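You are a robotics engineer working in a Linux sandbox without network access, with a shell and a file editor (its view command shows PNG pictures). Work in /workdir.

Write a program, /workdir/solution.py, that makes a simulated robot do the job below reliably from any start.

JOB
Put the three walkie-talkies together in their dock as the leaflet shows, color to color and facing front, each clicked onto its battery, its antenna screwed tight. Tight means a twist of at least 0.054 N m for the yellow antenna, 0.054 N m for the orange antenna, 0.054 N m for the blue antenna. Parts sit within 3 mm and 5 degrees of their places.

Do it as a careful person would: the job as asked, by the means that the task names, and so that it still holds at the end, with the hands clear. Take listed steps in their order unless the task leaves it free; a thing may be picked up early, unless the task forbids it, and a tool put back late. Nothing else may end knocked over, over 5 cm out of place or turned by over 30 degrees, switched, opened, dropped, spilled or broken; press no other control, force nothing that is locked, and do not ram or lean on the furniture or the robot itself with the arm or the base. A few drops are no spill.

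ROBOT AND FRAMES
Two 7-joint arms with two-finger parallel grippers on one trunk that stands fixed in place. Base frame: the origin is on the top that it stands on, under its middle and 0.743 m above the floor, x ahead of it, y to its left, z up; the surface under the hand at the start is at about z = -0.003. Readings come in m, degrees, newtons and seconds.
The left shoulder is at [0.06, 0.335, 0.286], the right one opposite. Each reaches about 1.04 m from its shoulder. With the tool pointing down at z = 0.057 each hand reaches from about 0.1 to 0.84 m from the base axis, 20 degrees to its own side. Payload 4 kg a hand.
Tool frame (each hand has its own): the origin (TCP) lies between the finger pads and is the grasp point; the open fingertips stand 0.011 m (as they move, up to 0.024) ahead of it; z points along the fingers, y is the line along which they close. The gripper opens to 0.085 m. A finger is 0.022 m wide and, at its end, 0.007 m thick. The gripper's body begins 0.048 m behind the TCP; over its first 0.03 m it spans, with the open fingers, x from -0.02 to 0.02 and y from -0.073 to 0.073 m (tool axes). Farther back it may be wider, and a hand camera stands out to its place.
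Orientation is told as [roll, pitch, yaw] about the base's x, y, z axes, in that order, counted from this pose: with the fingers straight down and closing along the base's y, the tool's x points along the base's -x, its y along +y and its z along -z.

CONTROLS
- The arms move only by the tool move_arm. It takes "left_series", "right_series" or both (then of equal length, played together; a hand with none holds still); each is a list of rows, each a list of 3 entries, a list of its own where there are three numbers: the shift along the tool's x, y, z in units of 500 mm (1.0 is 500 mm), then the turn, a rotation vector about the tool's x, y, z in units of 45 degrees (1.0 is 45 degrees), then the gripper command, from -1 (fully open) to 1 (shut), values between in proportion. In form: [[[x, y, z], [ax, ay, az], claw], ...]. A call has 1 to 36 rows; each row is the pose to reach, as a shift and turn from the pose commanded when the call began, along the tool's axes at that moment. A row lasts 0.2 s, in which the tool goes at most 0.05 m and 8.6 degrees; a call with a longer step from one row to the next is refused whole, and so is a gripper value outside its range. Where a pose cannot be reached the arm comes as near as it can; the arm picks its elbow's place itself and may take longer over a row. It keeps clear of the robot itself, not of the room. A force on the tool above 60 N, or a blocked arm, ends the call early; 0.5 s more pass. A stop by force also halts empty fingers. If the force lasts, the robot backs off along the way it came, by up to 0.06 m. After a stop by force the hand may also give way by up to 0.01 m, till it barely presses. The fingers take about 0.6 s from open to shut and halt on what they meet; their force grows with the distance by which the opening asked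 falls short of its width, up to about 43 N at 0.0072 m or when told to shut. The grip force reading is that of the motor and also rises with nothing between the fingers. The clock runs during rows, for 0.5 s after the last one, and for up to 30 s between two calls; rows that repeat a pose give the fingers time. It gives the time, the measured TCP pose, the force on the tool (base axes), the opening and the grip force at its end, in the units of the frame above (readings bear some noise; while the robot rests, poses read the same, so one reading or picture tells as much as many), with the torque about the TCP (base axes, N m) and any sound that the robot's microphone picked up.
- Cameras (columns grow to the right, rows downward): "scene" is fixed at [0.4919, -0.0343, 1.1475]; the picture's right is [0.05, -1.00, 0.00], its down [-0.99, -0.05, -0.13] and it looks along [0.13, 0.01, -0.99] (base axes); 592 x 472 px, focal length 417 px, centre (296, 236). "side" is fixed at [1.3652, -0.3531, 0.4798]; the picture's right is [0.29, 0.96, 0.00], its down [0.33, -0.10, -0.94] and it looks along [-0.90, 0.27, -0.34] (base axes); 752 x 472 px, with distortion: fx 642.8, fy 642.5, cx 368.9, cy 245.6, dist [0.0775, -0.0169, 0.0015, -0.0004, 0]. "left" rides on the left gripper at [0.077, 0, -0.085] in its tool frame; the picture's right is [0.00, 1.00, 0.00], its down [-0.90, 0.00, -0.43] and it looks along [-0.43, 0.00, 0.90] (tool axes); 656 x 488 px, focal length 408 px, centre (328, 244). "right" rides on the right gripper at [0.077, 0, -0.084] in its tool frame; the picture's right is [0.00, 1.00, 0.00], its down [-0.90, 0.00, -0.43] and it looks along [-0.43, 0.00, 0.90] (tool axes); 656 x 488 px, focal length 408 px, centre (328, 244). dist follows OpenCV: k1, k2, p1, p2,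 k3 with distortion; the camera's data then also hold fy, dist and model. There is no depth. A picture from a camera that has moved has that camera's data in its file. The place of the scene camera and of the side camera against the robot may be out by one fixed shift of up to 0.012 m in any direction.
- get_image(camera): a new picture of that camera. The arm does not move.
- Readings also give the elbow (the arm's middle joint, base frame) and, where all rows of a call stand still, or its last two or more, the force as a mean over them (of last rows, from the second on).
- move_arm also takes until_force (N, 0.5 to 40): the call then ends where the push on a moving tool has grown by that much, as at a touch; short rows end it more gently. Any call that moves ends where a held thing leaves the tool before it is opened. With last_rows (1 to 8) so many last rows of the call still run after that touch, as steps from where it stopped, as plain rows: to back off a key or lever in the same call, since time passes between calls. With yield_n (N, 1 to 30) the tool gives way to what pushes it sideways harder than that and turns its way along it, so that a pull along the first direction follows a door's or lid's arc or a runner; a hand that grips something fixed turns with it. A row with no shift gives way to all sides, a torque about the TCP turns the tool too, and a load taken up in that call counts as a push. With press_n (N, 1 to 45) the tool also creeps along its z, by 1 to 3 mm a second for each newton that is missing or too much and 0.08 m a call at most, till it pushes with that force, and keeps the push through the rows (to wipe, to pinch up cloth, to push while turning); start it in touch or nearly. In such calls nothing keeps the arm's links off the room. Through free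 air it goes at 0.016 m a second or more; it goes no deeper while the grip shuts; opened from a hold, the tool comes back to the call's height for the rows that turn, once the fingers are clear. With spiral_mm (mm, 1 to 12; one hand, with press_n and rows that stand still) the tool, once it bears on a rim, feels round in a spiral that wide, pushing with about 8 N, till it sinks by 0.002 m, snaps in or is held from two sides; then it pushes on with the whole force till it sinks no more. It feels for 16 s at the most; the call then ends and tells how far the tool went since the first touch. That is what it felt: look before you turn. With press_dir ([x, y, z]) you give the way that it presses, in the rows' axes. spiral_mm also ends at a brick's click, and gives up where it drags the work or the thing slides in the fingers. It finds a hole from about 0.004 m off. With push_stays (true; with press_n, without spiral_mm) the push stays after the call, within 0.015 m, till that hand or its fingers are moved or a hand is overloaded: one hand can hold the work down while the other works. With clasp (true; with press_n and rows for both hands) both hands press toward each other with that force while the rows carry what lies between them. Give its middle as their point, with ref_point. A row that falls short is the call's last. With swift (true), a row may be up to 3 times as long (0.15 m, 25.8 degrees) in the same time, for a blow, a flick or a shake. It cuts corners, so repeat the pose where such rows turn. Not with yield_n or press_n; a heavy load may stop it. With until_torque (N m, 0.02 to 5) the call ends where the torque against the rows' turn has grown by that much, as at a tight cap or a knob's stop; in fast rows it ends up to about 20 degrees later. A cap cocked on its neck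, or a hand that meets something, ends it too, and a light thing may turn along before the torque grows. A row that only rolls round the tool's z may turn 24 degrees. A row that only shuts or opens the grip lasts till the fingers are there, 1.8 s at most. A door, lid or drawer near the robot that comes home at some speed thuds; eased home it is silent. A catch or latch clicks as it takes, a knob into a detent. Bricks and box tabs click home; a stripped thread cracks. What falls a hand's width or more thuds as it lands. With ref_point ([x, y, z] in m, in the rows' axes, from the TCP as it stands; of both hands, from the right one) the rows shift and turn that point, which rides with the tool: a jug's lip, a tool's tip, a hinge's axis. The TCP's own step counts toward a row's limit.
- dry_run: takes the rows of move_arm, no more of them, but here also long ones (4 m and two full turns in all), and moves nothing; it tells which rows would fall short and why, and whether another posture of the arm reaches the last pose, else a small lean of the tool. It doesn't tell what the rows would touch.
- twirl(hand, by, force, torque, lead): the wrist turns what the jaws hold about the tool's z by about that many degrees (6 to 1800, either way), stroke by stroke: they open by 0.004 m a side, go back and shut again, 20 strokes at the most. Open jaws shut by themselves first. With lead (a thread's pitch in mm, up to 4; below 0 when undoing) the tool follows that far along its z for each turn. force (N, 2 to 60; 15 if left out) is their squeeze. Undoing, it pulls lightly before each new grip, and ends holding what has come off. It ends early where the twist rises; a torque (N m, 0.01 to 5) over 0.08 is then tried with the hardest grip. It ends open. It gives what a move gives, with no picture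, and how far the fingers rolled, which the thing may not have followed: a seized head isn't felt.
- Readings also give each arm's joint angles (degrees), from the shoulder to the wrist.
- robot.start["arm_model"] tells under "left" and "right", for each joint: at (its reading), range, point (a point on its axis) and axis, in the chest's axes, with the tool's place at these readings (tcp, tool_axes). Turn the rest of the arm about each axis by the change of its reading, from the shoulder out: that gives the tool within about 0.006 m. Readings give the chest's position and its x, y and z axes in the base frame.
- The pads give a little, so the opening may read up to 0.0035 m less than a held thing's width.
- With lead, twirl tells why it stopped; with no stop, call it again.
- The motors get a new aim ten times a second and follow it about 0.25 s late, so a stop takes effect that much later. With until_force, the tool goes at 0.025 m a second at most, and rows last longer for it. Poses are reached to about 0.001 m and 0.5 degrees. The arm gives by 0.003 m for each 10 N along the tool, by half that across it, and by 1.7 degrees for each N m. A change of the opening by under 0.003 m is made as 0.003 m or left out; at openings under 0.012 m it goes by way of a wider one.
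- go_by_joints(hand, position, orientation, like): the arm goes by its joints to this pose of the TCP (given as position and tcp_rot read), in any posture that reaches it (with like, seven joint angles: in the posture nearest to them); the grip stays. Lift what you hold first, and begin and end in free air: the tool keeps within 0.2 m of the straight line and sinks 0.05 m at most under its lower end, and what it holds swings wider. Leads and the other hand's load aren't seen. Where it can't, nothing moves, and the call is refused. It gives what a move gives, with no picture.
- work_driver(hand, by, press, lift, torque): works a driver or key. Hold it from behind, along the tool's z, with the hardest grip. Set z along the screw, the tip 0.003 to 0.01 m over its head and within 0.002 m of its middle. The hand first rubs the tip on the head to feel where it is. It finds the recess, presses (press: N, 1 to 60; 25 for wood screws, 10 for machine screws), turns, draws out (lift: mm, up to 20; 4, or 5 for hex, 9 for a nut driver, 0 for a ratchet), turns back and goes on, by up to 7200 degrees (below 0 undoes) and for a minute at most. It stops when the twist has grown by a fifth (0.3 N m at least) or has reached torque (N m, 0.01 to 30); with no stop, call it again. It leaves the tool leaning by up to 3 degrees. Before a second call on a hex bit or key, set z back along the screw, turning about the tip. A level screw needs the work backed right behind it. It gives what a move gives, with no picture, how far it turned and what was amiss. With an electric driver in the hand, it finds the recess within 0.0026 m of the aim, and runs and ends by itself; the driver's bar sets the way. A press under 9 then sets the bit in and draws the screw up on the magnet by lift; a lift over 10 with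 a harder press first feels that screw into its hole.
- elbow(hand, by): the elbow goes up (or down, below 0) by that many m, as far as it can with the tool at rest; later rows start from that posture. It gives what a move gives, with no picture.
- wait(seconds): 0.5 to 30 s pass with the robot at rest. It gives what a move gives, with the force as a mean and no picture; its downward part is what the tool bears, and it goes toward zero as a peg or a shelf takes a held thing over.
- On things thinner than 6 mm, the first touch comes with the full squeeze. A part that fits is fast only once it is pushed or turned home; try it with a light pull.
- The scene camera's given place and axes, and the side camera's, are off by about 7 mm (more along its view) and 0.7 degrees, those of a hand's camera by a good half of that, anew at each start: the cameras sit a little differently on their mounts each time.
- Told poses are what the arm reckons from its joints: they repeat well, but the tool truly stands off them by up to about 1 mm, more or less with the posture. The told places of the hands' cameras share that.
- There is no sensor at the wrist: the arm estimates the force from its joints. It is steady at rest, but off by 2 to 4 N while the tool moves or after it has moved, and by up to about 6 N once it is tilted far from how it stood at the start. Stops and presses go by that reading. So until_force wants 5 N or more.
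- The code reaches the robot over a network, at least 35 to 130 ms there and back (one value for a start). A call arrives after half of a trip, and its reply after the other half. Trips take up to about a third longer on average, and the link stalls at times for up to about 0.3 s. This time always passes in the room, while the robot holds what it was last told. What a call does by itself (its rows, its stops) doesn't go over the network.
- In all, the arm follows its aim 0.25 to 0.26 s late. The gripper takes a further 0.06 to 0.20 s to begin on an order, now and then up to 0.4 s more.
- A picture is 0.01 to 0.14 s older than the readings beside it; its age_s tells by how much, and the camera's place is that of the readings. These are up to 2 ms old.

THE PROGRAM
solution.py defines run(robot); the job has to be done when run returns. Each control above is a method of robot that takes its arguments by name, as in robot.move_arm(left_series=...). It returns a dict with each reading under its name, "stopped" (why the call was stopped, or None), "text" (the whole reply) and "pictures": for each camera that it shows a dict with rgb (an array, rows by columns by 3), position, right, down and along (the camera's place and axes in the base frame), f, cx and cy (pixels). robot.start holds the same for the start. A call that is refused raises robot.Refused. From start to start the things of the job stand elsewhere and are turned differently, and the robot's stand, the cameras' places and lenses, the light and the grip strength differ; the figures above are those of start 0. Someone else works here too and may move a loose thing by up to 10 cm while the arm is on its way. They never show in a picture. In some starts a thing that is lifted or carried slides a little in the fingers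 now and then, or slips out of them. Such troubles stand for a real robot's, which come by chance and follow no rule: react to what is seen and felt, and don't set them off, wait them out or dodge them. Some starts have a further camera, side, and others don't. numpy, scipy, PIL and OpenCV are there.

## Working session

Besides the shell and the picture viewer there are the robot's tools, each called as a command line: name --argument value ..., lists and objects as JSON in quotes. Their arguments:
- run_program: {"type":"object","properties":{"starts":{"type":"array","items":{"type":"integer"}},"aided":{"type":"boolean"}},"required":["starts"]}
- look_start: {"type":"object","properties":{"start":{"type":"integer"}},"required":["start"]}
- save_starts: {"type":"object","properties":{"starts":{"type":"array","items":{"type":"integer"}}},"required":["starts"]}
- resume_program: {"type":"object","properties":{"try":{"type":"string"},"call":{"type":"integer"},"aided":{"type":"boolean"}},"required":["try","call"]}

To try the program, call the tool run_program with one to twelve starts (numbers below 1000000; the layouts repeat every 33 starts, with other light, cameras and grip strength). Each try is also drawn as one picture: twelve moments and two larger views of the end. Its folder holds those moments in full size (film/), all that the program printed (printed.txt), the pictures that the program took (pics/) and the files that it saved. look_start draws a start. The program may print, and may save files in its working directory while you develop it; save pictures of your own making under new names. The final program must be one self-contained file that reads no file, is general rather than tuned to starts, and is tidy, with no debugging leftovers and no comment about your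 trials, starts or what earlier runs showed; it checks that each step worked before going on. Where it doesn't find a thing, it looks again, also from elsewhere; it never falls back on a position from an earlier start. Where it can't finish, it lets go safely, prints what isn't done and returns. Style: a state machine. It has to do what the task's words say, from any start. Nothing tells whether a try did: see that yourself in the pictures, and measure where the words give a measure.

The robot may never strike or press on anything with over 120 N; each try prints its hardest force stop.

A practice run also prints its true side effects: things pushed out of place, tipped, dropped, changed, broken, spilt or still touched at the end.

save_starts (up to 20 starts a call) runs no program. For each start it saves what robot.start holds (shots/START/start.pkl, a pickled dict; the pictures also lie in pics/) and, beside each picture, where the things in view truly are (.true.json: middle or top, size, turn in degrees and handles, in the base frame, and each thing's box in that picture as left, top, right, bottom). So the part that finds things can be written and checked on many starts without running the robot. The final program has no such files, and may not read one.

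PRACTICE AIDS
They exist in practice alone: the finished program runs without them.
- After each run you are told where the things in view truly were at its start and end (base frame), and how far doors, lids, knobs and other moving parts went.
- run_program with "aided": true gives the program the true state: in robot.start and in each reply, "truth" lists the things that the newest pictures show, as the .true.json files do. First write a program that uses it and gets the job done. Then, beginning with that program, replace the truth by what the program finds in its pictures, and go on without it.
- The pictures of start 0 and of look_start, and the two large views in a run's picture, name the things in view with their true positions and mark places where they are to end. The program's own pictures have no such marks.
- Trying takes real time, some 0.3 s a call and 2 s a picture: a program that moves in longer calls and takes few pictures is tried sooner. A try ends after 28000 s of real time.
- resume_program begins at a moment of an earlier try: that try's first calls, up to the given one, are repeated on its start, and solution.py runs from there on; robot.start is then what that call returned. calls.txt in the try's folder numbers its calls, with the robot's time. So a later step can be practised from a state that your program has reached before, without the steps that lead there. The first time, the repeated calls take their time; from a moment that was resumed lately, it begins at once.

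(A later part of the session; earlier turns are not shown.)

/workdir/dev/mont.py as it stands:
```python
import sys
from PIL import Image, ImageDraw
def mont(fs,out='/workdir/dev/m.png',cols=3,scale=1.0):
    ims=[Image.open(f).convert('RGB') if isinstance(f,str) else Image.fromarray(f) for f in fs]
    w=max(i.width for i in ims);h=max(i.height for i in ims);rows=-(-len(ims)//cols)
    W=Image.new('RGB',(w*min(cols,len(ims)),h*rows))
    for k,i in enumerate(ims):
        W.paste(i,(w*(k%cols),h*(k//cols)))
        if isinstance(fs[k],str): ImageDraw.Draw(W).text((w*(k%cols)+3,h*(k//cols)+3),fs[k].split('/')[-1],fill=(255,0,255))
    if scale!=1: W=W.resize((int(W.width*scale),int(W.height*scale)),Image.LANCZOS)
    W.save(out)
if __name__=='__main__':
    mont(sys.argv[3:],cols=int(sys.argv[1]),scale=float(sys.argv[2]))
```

run_program --starts '[347,348,349,350,351,352,353,354,355,356,357,358]' --aided false

```text
start 347: the program ran to its end; ended at 866 s after 481 calls; force stops 0; side effects: none; picture: runs/037_start347/film.png
truly, at the start (base frame, m): yellow battery middle [0.68, -0.208, 0.033], turned 85.0 degrees; orange battery middle [0.611, -0.247, 0.033], turned 139.0 degrees; blue battery middle [0.749, -0.127, 0.033], turned -4.0 degrees; yellow walkie-talkie middle [0.19, 0.157, 0.016], turned -83.0 degrees; yellow antenna middle [0.784, -0.172, 0.038], turned 139.0 degrees; orange walkie-talkie middle [0.246, 0.235, 0.046], turned 122.0 degrees; orange antenna middle [0.727, -0.236, 0.038], turned 139.0 degrees; blue walkie-talkie middle [0.35, 0.23, 0.046], turned 122.0 degrees; blue antenna middle [0.671, -0.3, 0.038], turned 139.0 degrees; walkie-talkie leaflet middle [0.434, -0.446, 0.129], turned 135.0 degrees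; walkie-talkie dock middle [0.446, -0.039, 0.017], turned 135.0 degrees; walkie-talkie tray middle [0.262, 0.21, 0.002], turned 122.0 degrees; battery tray middle [0.694, -0.206, 0.004], turned 139.0 degrees
truly, at the end (base frame, m): yellow battery middle [0.509, -0.101, 0.043], turned 134.0 degrees; orange battery middle [0.446, -0.04, 0.043], turned 134.0 degrees; blue battery middle [0.383, 0.022, 0.043], turned 134.0 degrees; yellow walkie-talkie middle [0.509, -0.101, 0.114], turned 134.0 degrees; yellow antenna middle [0.519, -0.112, 0.188], turned -150.0 degrees; orange walkie-talkie middle [0.446, -0.04, 0.114], turned 134.0 degrees; orange antenna middle [0.457, -0.05, 0.188], turned -58.0 degrees; blue walkie-talkie middle [0.383, 0.022, 0.114], turned 134.0 degrees; blue antenna middle [0.394, 0.011, 0.188], turned -107.0 degrees; walkie-talkie leaflet middle [0.434, -0.446, 0.129], turned 135.0 degrees
insert: the blue radio slipped out of the grasp
The blue antenna holds a twist of 0.12 N m.
The orange antenna holds a twist of 0.12 N m.
The yellow antenna holds a twist of 0.18 N m.
All three walkie-talkies are assembled.

start 348: the program ran to its end; ended at 719 s after 419 calls; force stops 0; side effects: none; picture: runs/037_start348/film.png
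truly, at the start (base frame, m): yellow battery middle [0.695, -0.206, 0.036], turned 10.0 degrees; orange battery middle [0.607, -0.264, 0.036], turned 136.0 degrees; blue battery middle [0.724, -0.141, 0.036], turned 136.0 degrees; yellow walkie-talkie middle [0.195, 0.067, 0.049], turned 148.0 degrees; yellow antenna middle [0.782, -0.196, 0.041], turned 136.0 degrees; orange walkie-talkie middle [0.19, 0.17, 0.049], turned 148.0 degrees; orange antenna middle [0.723, -0.257, 0.041], turned 136.0 degrees; blue walkie-talkie middle [0.286, 0.21, 0.049], turned 148.0 degrees; blue antenna middle [0.665, -0.319, 0.041], turned 136.0 degrees; walkie-talkie dock middle [0.406, -0.073, 0.02], turned 140.0 degrees; walkie-talkie leaflet middle [0.436, -0.441, 0.132], turned 124.0 degrees; walkie-talkie tray middle [0.215, 0.154, 0.005], turned 148.0 degrees
truly, at the end (base frame, m): yellow battery middle [0.474, -0.129, 0.046], turned 139.0 degrees; orange battery middle [0.406, -0.073, 0.046], turned 140.0 degrees; blue battery middle [0.338, -0.017, 0.046], turned 139.0 degrees; yellow walkie-talkie middle [0.474, -0.129, 0.118], turned 139.0 degrees; yellow antenna middle [0.485, -0.139, 0.191], turned 174.0 degrees; orange walkie-talkie middle [0.406, -0.073, 0.118], turned 140.0 degrees; orange antenna middle [0.418, -0.083, 0.191], turned -123.0 degrees; blue walkie-talkie middle [0.338, -0.017, 0.118], turned 139.0 degrees; blue antenna middle [0.349, -0.026, 0.191], turned -105.0 degrees; walkie-talkie leaflet middle [0.436, -0.441, 0.132], turned 124.0 degrees
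pick: the blue antenna is not quite where it was
The blue antenna holds a twist of 0.11 N m.
The orange antenna holds a twist of 0.19 N m.
The yellow antenna holds a twist of 0.13 N m.
All three walkie-talkies are assembled.

start 349: the program ran to its end; ended at 788 s after 443 calls; force stops 0; side effects: none; picture: runs/037_start349/film.png
truly, at the start (base frame, m): yellow battery middle [0.57, -0.131, 0.037], turned 82.0 degrees; orange battery middle [0.486, -0.118, 0.037], turned 82.0 degrees; blue battery middle [0.651, -0.161, 0.037], turned 139.0 degrees; yellow walkie-talkie middle [0.463, 0.423, 0.02], turned 18.0 degrees; yellow antenna middle [0.642, -0.222, 0.041], turned 82.0 degrees; orange walkie-talkie middle [0.575, 0.47, 0.02], turned -177.0 degrees; orange antenna middle [0.558, -0.21, 0.041], turned 82.0 degrees; blue walkie-talkie middle [0.643, 0.458, 0.05], turned 102.0 degrees; blue antenna middle [0.474, -0.198, 0.041], turned 82.0 degrees; walkie-talkie leaflet middle [0.278, -0.227, 0.133], turned 90.0 degrees; walkie-talkie dock middle [0.51, 0.12, 0.021], turned 85.0 degrees; battery tray middle [0.564, -0.165, 0.008], turned 82.0 degrees
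truly, at the end (base frame, m): yellow battery middle [0.503, 0.032, 0.047], turned 84.0 degrees; orange battery middle [0.51, 0.119, 0.047], turned 84.0 degrees; blue battery middle [0.517, 0.207, 0.047], turned 84.0 degrees; yellow walkie-talkie middle [0.503, 0.032, 0.118], turned 84.0 degrees; yellow antenna middle [0.501, 0.017, 0.192], turned -178.0 degrees; orange walkie-talkie middle [0.51, 0.119, 0.118], turned 84.0 degrees; orange antenna middle [0.508, 0.105, 0.192], turned -165.0 degrees; blue walkie-talkie middle [0.517, 0.207, 0.118], turned 84.0 degrees; blue antenna middle [0.515, 0.192, 0.192], turned -110.0 degrees
The blue antenna holds a twist of 0.19 N m.
The yellow antenna holds a twist of 0.15 N m.
The orange antenna holds a twist of 0.21 N m.
All three walkie-talkies are assembled.

start 350: the program ran to its end; ended at 774 s after 433 calls; force stops 0; side effects: none; picture: runs/037_start350/film.png
truly, at the start (base frame, m): yellow battery middle [0.684, -0.206, 0.028], turned 140.0 degrees; orange battery middle [0.641, -0.294, 0.028], turned 91.0 degrees; blue battery middle [0.739, -0.141, 0.028], turned 140.0 degrees; yellow walkie-talkie middle [0.224, 0.081, 0.041], turned 161.0 degrees; yellow antenna middle [0.8, -0.193, 0.033], turned 140.0 degrees; orange walkie-talkie middle [0.233, 0.155, 0.011], turned 57.0 degrees; orange antenna middle [0.745, -0.257, 0.033], turned 140.0 degrees; blue walkie-talkie middle [0.279, 0.242, 0.041], turned 161.0 degrees; blue antenna middle [0.69, -0.322, 0.033], turned 140.0 degrees; walkie-talkie leaflet middle [0.448, -0.463, 0.124], turned 141.0 degrees; walkie-talkie dock middle [0.437, -0.07, 0.012], turned 140.0 degrees; walkie-talkie tray middle [0.223, 0.172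, -0.003], turned 161.0 degrees; battery tray middle [0.711, -0.228, -0.001], turned 140.0 degrees
truly, at the end (base frame, m): yellow battery middle [0.505, -0.127, 0.038], turned 139.0 degrees; orange battery middle [0.438, -0.07, 0.038], turned 139.0 degrees; blue battery middle [0.37, -0.013, 0.038], turned 139.0 degrees; yellow walkie-talkie middle [0.505, -0.127, 0.109], turned 139.0 degrees; yellow antenna middle [0.516, -0.137, 0.183], turned -153.0 degrees; orange walkie-talkie middle [0.438, -0.07, 0.109], turned 139.0 degrees; orange antenna middle [0.449, -0.08, 0.183], turned 148.0 degrees; blue walkie-talkie middle [0.37, -0.013, 0.109], turned 139.0 degrees; blue antenna middle [0.381, -0.023, 0.183], turned -53.0 degrees; walkie-talkie leaflet middle [0.448, -0.463, 0.124], turned 141.0 degrees
The blue antenna holds a twist of 0.14 N m.
The orange antenna holds a twist of 0.18 N m.
The yellow antenna holds a twist of 0.30 N m.
All three walkie-talkies are assembled.

start 351: the program ran to its end; ended at 823 s after 451 calls; force stops 0; side effects: none; picture: runs/037_start351/film.png
truly, at the start (base frame, m): yellow battery middle [0.568, -0.306, 0.036], turned -145.0 degrees; orange battery middle [0.528, -0.365, 0.036], turned 141.0 degrees; blue battery middle [0.635, -0.232, 0.036], turned 141.0 degrees; yellow walkie-talkie middle [0.17, 0.072, 0.019], turned -47.0 degrees; yellow antenna middle [0.697, -0.282, 0.04], turned 141.0 degrees; orange walkie-talkie middle [0.2, 0.172, 0.019], turned 32.0 degrees; orange antenna middle [0.644, -0.349, 0.04], turned 141.0 degrees; blue walkie-talkie middle [0.271, 0.206, 0.049], turned 135.0 degrees; blue antenna middle [0.591, -0.415, 0.04], turned 141.0 degrees; walkie-talkie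 leaflet middle [0.334, -0.508, 0.131], turned 118.0 degrees; walkie-talkie dock middle [0.347, -0.107, 0.02], turned 131.0 degrees; battery tray middle [0.609, -0.32, 0.007], turned 141.0 degrees
truly, at the end (base frame, m): yellow battery middle [0.405, -0.173, 0.046], turned 130.0 degrees; orange battery middle [0.348, -0.107, 0.046], turned 130.0 degrees; blue battery middle [0.29, -0.04, 0.046], turned 130.0 degrees; yellow walkie-talkie middle [0.405, -0.173, 0.117], turned 130.0 degrees; yellow antenna middle [0.415, -0.185, 0.191], turned -130.0 degrees; orange walkie-talkie middle [0.348, -0.107, 0.117], turned 129.0 degrees; orange antenna middle [0.357, -0.119, 0.191], turned -111.0 degrees; blue walkie-talkie middle [0.29, -0.04, 0.117], turned 130.0 degrees; blue antenna middle [0.299, -0.052, 0.191], turned -100.0 degrees; walkie-talkie leaflet middle [0.334, -0.508, 0.131], turned 118.0 degrees
The blue antenna holds a twist of 0.18 N m.
The orange antenna holds a twist of 0.17 N m.
The yellow antenna holds a twist of 0.14 N m.
All three walkie-talkies are assembled.

start 352: the program ran to its end; ended at 782 s after 448 calls; force stops 0; side effects: none; picture: runs/037_start352/film.png
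truly, at the start (base frame, m): yellow battery middle [0.67, -0.14, 0.029], turned -41.0 degrees; orange battery middle [0.601, -0.221, 0.029], turned 130.0 degrees; blue battery middle [0.731, -0.11, 0.029], turned 130.0 degrees; yellow walkie-talkie middle [0.202, 0.129, 0.042], turned 149.0 degrees; yellow antenna middle [0.783, -0.171, 0.034], turned 130.0 degrees; orange walkie-talkie middle [0.194, 0.233, 0.042], turned 149.0 degrees; orange antenna middle [0.718, -0.226, 0.034], turned 130.0 degrees; blue walkie-talkie middle [0.286, 0.3, 0.012], turned 58.0 degrees; blue antenna middle [0.653, -0.282, 0.034], turned 130.0 degrees; walkie-talkie leaflet middle [0.498, -0.445, 0.125], turned 123.0 degrees; walkie-talkie dock middle [0.421, -0.046, 0.013], turned 138.0 degrees; battery tray middle [0.689, -0.192, 0.0], turned 130.0 degrees
truly, at the end (base frame, m): yellow battery middle [0.487, -0.104, 0.039], turned 137.0 degrees; orange battery middle [0.422, -0.046, 0.039], turned 137.0 degrees; blue battery middle [0.356, 0.013, 0.039], turned 137.0 degrees; yellow walkie-talkie middle [0.487, -0.104, 0.11], turned 137.0 degrees; yellow antenna middle [0.498, -0.114, 0.184], turned -152.0 degrees; orange walkie-talkie middle [0.422, -0.046, 0.11], turned 137.0 degrees; orange antenna middle [0.433, -0.056, 0.184], turned -123.0 degrees; blue walkie-talkie middle [0.356, 0.013, 0.11], turned 137.0 degrees; blue antenna middle [0.367, 0.003, 0.184], turned -108.0 degrees
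set_down: the blue radio slipped out of the grasp
The blue antenna holds a twist of 0.16 N m.
The orange antenna holds a twist of 0.13 N m.
The yellow antenna holds a twist of 0.12 N m.
All three walkie-talkies are assembled.

start 353: the program ran to its end; ended at 735 s after 412 calls; force stops 0; side effects: none; picture: runs/037_start353/film.png
truly, at the start (base frame, m): yellow battery middle [0.602, -0.181, 0.035], turned 137.0 degrees; orange battery middle [0.545, -0.244, 0.035], turned 137.0 degrees; blue battery middle [0.637, -0.121, 0.035], turned 89.0 degrees; yellow walkie-talkie middle [0.234, 0.066, 0.048], turned 147.0 degrees; yellow antenna middle [0.719, -0.173, 0.04], turned 137.0 degrees; orange walkie-talkie middle [0.229, 0.17, 0.048], turned 147.0 degrees; orange antenna middle [0.661, -0.236, 0.04], turned 137.0 degrees; blue walkie-talkie middle [0.32, 0.195, 0.018], turned 138.0 degrees; blue antenna middle [0.603, -0.298, 0.04], turned 137.0 degrees; walkie-talkie leaflet middle [0.321, -0.463, 0.131], turned 140.0 degrees; walkie-talkie dock middle [0.416, -0.08, 0.019], turned 136.0 degrees; battery tray middle [0.628, -0.205, 0.006], turned 137.0 degrees; walkie-talkie tray middle [0.254, 0.153, 0.004], turned 147.0 degrees
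truly, at the end (base frame, m): yellow battery middle [0.479, -0.142, 0.045], turned 135.0 degrees; orange battery middle [0.416, -0.08, 0.045], turned 135.0 degrees; blue battery middle [0.353, -0.019, 0.045], turned 135.0 degrees; yellow walkie-talkie middle [0.479, -0.142, 0.116], turned 135.0 degrees; yellow antenna middle [0.49, -0.152, 0.19], turned -128.0 degrees; orange walkie-talkie middle [0.416, -0.08, 0.116], turned 135.0 degrees; orange antenna middle [0.427, -0.091, 0.19], turned -57.0 degrees; blue walkie-talkie middle [0.353, -0.019, 0.116], turned 135.0 degrees; blue antenna middle [0.364, -0.03, 0.19], turned -49.0 degrees; walkie-talkie leaflet middle [0.321, -0.463, 0.131], turned 140.0 degrees
The blue antenna holds a twist of 0.16 N m.
The orange antenna holds a twist of 0.19 N m.
The yellow antenna holds a twist of 0.22 N m.
All three walkie-talkies are assembled.

start 354: the program ran to its end; ended at 797 s after 456 calls; force stops 0; side effects: none; picture: runs/037_start354/film.png
truly, at the start (base frame, m): yellow battery middle [0.495, -0.08, 0.031], turned 93.0 degrees; orange battery middle [0.41, -0.084, 0.031], turned 93.0 degrees; blue battery middle [0.58, -0.076, 0.031], turned 93.0 degrees; yellow walkie-talkie middle [0.398, 0.517, 0.014], turned 145.0 degrees; yellow antenna middle [0.583, -0.156, 0.035], turned 93.0 degrees; orange walkie-talkie middle [0.505, 0.514, 0.044], turned 62.0 degrees; orange antenna middle [0.499, -0.16, 0.035], turned 93.0 degrees; blue walkie-talkie middle [0.562, 0.423, 0.014], turned -32.0 degrees; blue antenna middle [0.414, -0.164, 0.035], turned 93.0 degrees; walkie-talkie dock middle [0.452, 0.157, 0.015], turned 89.0 degrees; walkie-talkie leaflet middle [0.21, -0.019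, 0.127], turned 89.0 degrees; battery tray middle [0.496, -0.115, 0.002], turned 93.0 degrees
truly, at the end (base frame, m): yellow battery middle [0.45, 0.069, 0.041], turned 87.0 degrees; orange battery middle [0.452, 0.156, 0.041], turned 87.0 degrees; blue battery middle [0.454, 0.244, 0.041], turned 87.0 degrees; yellow walkie-talkie middle [0.45, 0.069, 0.112], turned 87.0 degrees; yellow antenna middle [0.449, 0.054, 0.186], turned -137.0 degrees; orange walkie-talkie middle [0.452, 0.156, 0.112], turned 87.0 degrees; orange antenna middle [0.451, 0.141, 0.186], turned 157.0 degrees; blue walkie-talkie middle [0.454, 0.244, 0.112], turned 87.0 degrees; blue antenna middle [0.453, 0.229, 0.186], turned 150.0 degrees
insert: the orange radio slipped out of the grasp
insert: the orange radio slipped out of the grasp
The blue antenna holds a twist of 0.14 N m.
The orange antenna holds a twist of 0.18 N m.
The yellow antenna holds a twist of 0.16 N m.
All three walkie-talkies are assembled.

start 355: the program ran to its end; ended at 862 s after 480 calls; force stops 0; side effects: none; picture: runs/037_start355/film.png
truly, at the start (base frame, m): yellow battery middle [0.7, -0.191, 0.034], turned -4.0 degrees; orange battery middle [0.631, -0.253, 0.034], turned 148.0 degrees; blue battery middle [0.72, -0.108, 0.034], turned 148.0 degrees; yellow walkie-talkie middle [0.199, 0.112, 0.017], turned -42.0 degrees; yellow antenna middle [0.788, -0.15, 0.038], turned 148.0 degrees; orange walkie-talkie middle [0.223, 0.226, 0.017], turned 121.0 degrees; orange antenna middle [0.743, -0.222, 0.038], turned 148.0 degrees; blue walkie-talkie middle [0.332, 0.237, 0.047], turned 140.0 degrees; blue antenna middle [0.699, -0.295, 0.038], turned 148.0 degrees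; walkie-talkie leaflet middle [0.482, -0.42, 0.129], turned 127.0 degrees; walkie-talkie dock middle [0.452, -0.024, 0.018], turned 135.0 degrees; walkie-talkie tray middle [0.254, 0.192, 0.003], turned 140.0 degrees; battery tray middle [0.705, -0.199, 0.005], turned 148.0 degrees
truly, at the end (base frame, m): yellow battery middle [0.515, -0.086, 0.044], turned 134.0 degrees; orange battery middle [0.452, -0.024, 0.044], turned 134.0 degrees; blue battery middle [0.39, 0.038, 0.044], turned 134.0 degrees; yellow walkie-talkie middle [0.515, -0.086, 0.115], turned 134.0 degrees; yellow antenna middle [0.525, -0.096, 0.189], turned -158.0 degrees; orange walkie-talkie middle [0.452, -0.024, 0.115], turned 134.0 degrees; orange antenna middle [0.463, -0.035, 0.189], turned -104.0 degrees; blue walkie-talkie middle [0.39, 0.038, 0.115], turned 134.0 degrees; blue antenna middle [0.4, 0.027, 0.189], turned -98.0 degrees
insert: the yellow radio slipped out of the grasp
pick: the yellow radio is no longer there
The blue antenna holds a twist of 0.18 N m.
The orange antenna holds a twist of 0.19 N m.
The yellow antenna holds a twist of 0.10 N m.
All three walkie-talkies are assembled.

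start 356: the program ran to its end; ended at 805 s after 448 calls; force stops 0; side effects: none; picture: runs/037_start356/film.png
truly, at the start (base frame, m): yellow battery middle [0.521, -0.12, 0.034], turned 137.0 degrees; orange battery middle [0.463, -0.182, 0.034], turned 137.0 degrees; blue battery middle [0.579, -0.058, 0.034], turned 137.0 degrees; yellow walkie-talkie middle [0.138, 0.142, 0.047], turned 137.0 degrees; yellow antenna middle [0.638, -0.112, 0.038], turned 137.0 degrees; orange walkie-talkie middle [0.162, 0.221, 0.017], turned -73.0 degrees; orange antenna middle [0.58, -0.174, 0.038], turned 137.0 degrees; blue walkie-talkie middle [0.232, 0.262, 0.017], turned 10.0 degrees; blue antenna middle [0.522, -0.237, 0.038], turned 137.0 degrees; walkie-talkie leaflet middle [0.414, -0.448, 0.129], turned 148.0 degrees; walkie-talkie dock middle [0.321, -0.018, 0.018], turned 138.0 degrees; battery tray middle [0.547, -0.144, 0.005], turned 137.0 degrees; walkie-talkie tray middle [0.174, 0.224, 0.003], turned 137.0 degrees
truly, at the end (base frame, m): yellow battery middle [0.386, -0.077, 0.044], turned 137.0 degrees; orange battery middle [0.321, -0.018, 0.044], turned 137.0 degrees; blue battery middle [0.256, 0.04, 0.044], turned 137.0 degrees; yellow walkie-talkie middle [0.386, -0.077, 0.115], turned 137.0 degrees; yellow antenna middle [0.397, -0.087, 0.189], turned -56.0 degrees; orange walkie-talkie middle [0.321, -0.018, 0.115], turned 137.0 degrees; orange antenna middle [0.332, -0.029, 0.189], turned -46.0 degrees; blue walkie-talkie middle [0.256, 0.04, 0.115], turned 137.0 degrees; blue antenna middle [0.267, 0.03, 0.189], turned 174.0 degrees; walkie-talkie leaflet middle [0.414, -0.448, 0.129], turned 148.0 degrees
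The blue antenna holds a twist of 0.14 N m.
The orange antenna holds a twist of 0.12 N m.
The yellow antenna holds a twist of 0.17 N m.
All three walkie-talkies are assembled.

start 357: the program ran to its end; ended at 829 s after 473 calls; force stops 0; side effects: none; picture: runs/037_start357/film.png
truly, at the start (base frame, m): yellow battery middle [0.589, -0.112, 0.035], turned -42.0 degrees; orange battery middle [0.512, -0.118, 0.035], turned 90.0 degrees; blue battery middle [0.682, -0.12, 0.035], turned 90.0 degrees; yellow walkie-talkie middle [0.441, 0.408, 0.048], turned 108.0 degrees; yellow antenna middle [0.682, -0.2, 0.039], turned 90.0 degrees; orange walkie-talkie middle [0.523, 0.481, 0.018], turned 14.0 degrees; orange antenna middle [0.597, -0.199, 0.039], turned 90.0 degrees; blue walkie-talkie middle [0.602, 0.462, 0.048], turned 108.0 degrees; blue antenna middle [0.512, -0.198, 0.039], turned 90.0 degrees; walkie-talkie dock middle [0.497, 0.162, 0.019], turned 95.0 degrees; battery tray middle [0.597, -0.154, 0.006], turned 90.0 degrees; walkie-talkie leaflet middle [0.249, -0.199, 0.131], turned 104.0 degrees
truly, at the end (base frame, m): yellow battery middle [0.504, 0.074, 0.045], turned 94.0 degrees; orange battery middle [0.497, 0.162, 0.045], turned 94.0 degrees; blue battery middle [0.489, 0.249, 0.045], turned 94.0 degrees; yellow walkie-talkie middle [0.504, 0.074, 0.116], turned 94.0 degrees; yellow antenna middle [0.505, 0.059, 0.19], turned -157.0 degrees; orange walkie-talkie middle [0.497, 0.162, 0.116], turned 94.0 degrees; orange antenna middle [0.497, 0.147, 0.19], turned 103.0 degrees; blue walkie-talkie middle [0.489, 0.249, 0.116], turned 94.0 degrees; blue antenna middle [0.49, 0.234, 0.19], turned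 -129.0 degrees
The blue antenna holds a twist of 0.10 N m.
The yellow antenna holds a twist of 0.15 N m.
The orange antenna holds a twist of 0.10 N m.
All three walkie-talkies are assembled.

start 358: the program ran to its end; ended at 798 s after 487 calls; force stops 0; side effects: none; picture: runs/037_start358/film.png
truly, at the start (base frame, m): yellow battery middle [0.666, -0.16, 0.028], turned 129.0 degrees; orange battery middle [0.592, -0.199, 0.028], turned 46.0 degrees; blue battery middle [0.732, -0.106, 0.028], turned 129.0 degrees; yellow walkie-talkie middle [0.222, 0.187, 0.041], turned 129.0 degrees; yellow antenna middle [0.783, -0.168, 0.032], turned 129.0 degrees; orange walkie-talkie middle [0.25, 0.288, 0.041], turned 129.0 degrees; orange antenna middle [0.717, -0.222, 0.032], turned 129.0 degrees; blue walkie-talkie middle [0.354, 0.295, 0.041], turned 129.0 degrees; blue antenna middle [0.651, -0.275, 0.032], turned 129.0 degrees; walkie-talkie dock middle [0.434, 0.004, 0.012], turned 132.0 degrees; walkie-talkie leaflet middle [0.507, -0.414, 0.123], turned 134.0 degrees; battery tray middle [0.688, -0.187, -0.001], turned 129.0 degrees
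truly, at the end (base frame, m): yellow battery middle [0.493, -0.061, 0.038], turned 131.0 degrees; orange battery middle [0.434, 0.004, 0.038], turned 131.0 degrees; blue battery middle [0.374, 0.069, 0.038], turned 131.0 degrees; yellow walkie-talkie middle [0.493, -0.061, 0.109], turned 131.0 degrees; yellow antenna middle [0.503, -0.072, 0.182], turned -149.0 degrees; orange walkie-talkie middle [0.434, 0.004, 0.109], turned 131.0 degrees; orange antenna middle [0.444, -0.007, 0.182], turned -118.0 degrees; blue walkie-talkie middle [0.374, 0.069, 0.109], turned 131.0 degrees; blue antenna middle [0.384, 0.058, 0.182], turned -102.0 degrees
insert: the yellow battery slipped out of the grasp
pick: the yellow radio slipped out of the grasp
The blue antenna holds a twist of 0.11 N m.
The orange antenna holds a twist of 0.17 N m.
The yellow antenna holds a twist of 0.10 N m.
All three walkie-talkies are assembled.
```

View /workdir/dev/m.png

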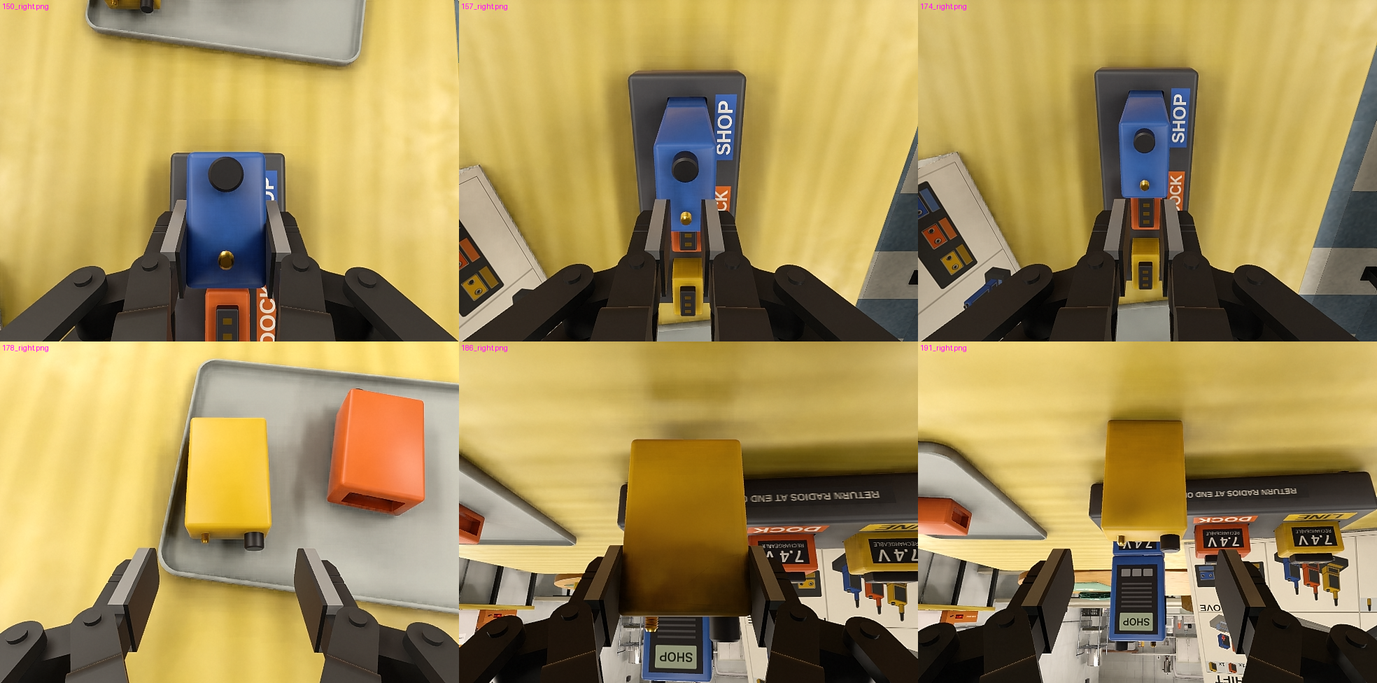

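```bash
cd /workdir; ls runs/034_start329/pics | grep png | awk -F_ '$1>=235 && $1<=300' | tr '\n' ' '; python3 dev/mont.py 3 0.7 runs/034_start329/pics/{247,254,257,261,268,274}_left.png; echo; for d in runs/03[467]_start*; do cmp -s $d/solution.py solution.py || echo differs $d; done; echo tries: $(ls -d runs/03[467]_start* | wc -l); echo done: $(grep -l "All three" runs/03[467]_start*/printed.txt | wc -l); echo tries with slips: $(grep -l "slipped" runs/03[467]_start*/printed.txt | wc -l) slips: $(cat runs/03[467]_start*/printed.txt | grep -c slipped); cat runs/03[467]_start*/printed.txt | grep -o "twist of [0-9.]*" | sort | sed -n '1p;$p'; cat runs/03[467]_start*/printed.txt | grep -v -E "twist|slipped|All three" | sort | uniq -c
```

```text
235_right.png 240_right.png 247_left.png 254_left.png 257_left.png 261_left.png 268_left.png 274_left.png 277_left.png 284_left.png 287_left.png 294_left.png 
tries: 36
done: 35
tries with slips: 13 slips: 16
twist of 0.10
twist of 0.30
      1 Not done: yellow battery, orange battery, blue battery, yellow radio, orange radio, blue radio, yellow antenna, orange antenna, blue antenna.
      1 The dock stands too far away for a hand to get over it.
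      1 pick: the blue antenna is not quite where it was
      1 pick: the fingers met something on their way to the orange radio
      1 pick: the orange radio is no longer there
      2 pick: the yellow antenna is not quite where it was
      1 pick: the yellow radio is no longer there
      1 set_down: the blue radio can't be set down at the place chosen
```

View /workdir/dev/m.png

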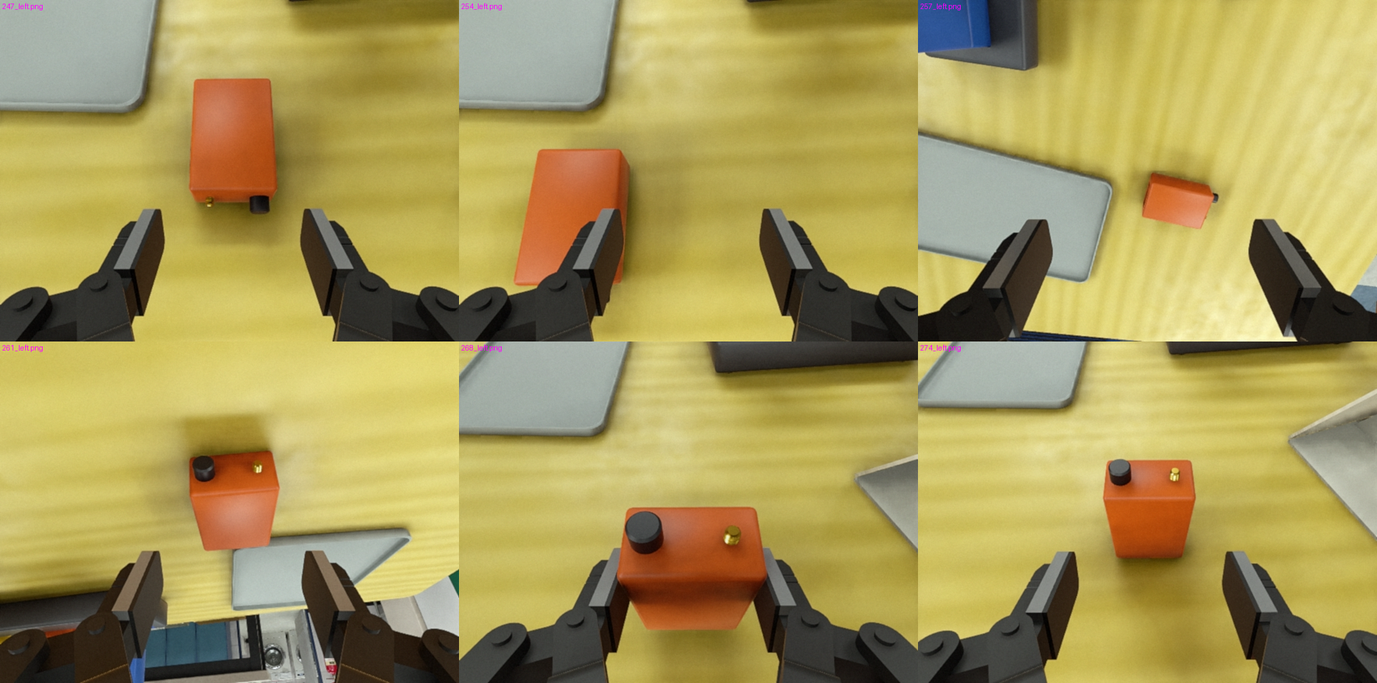

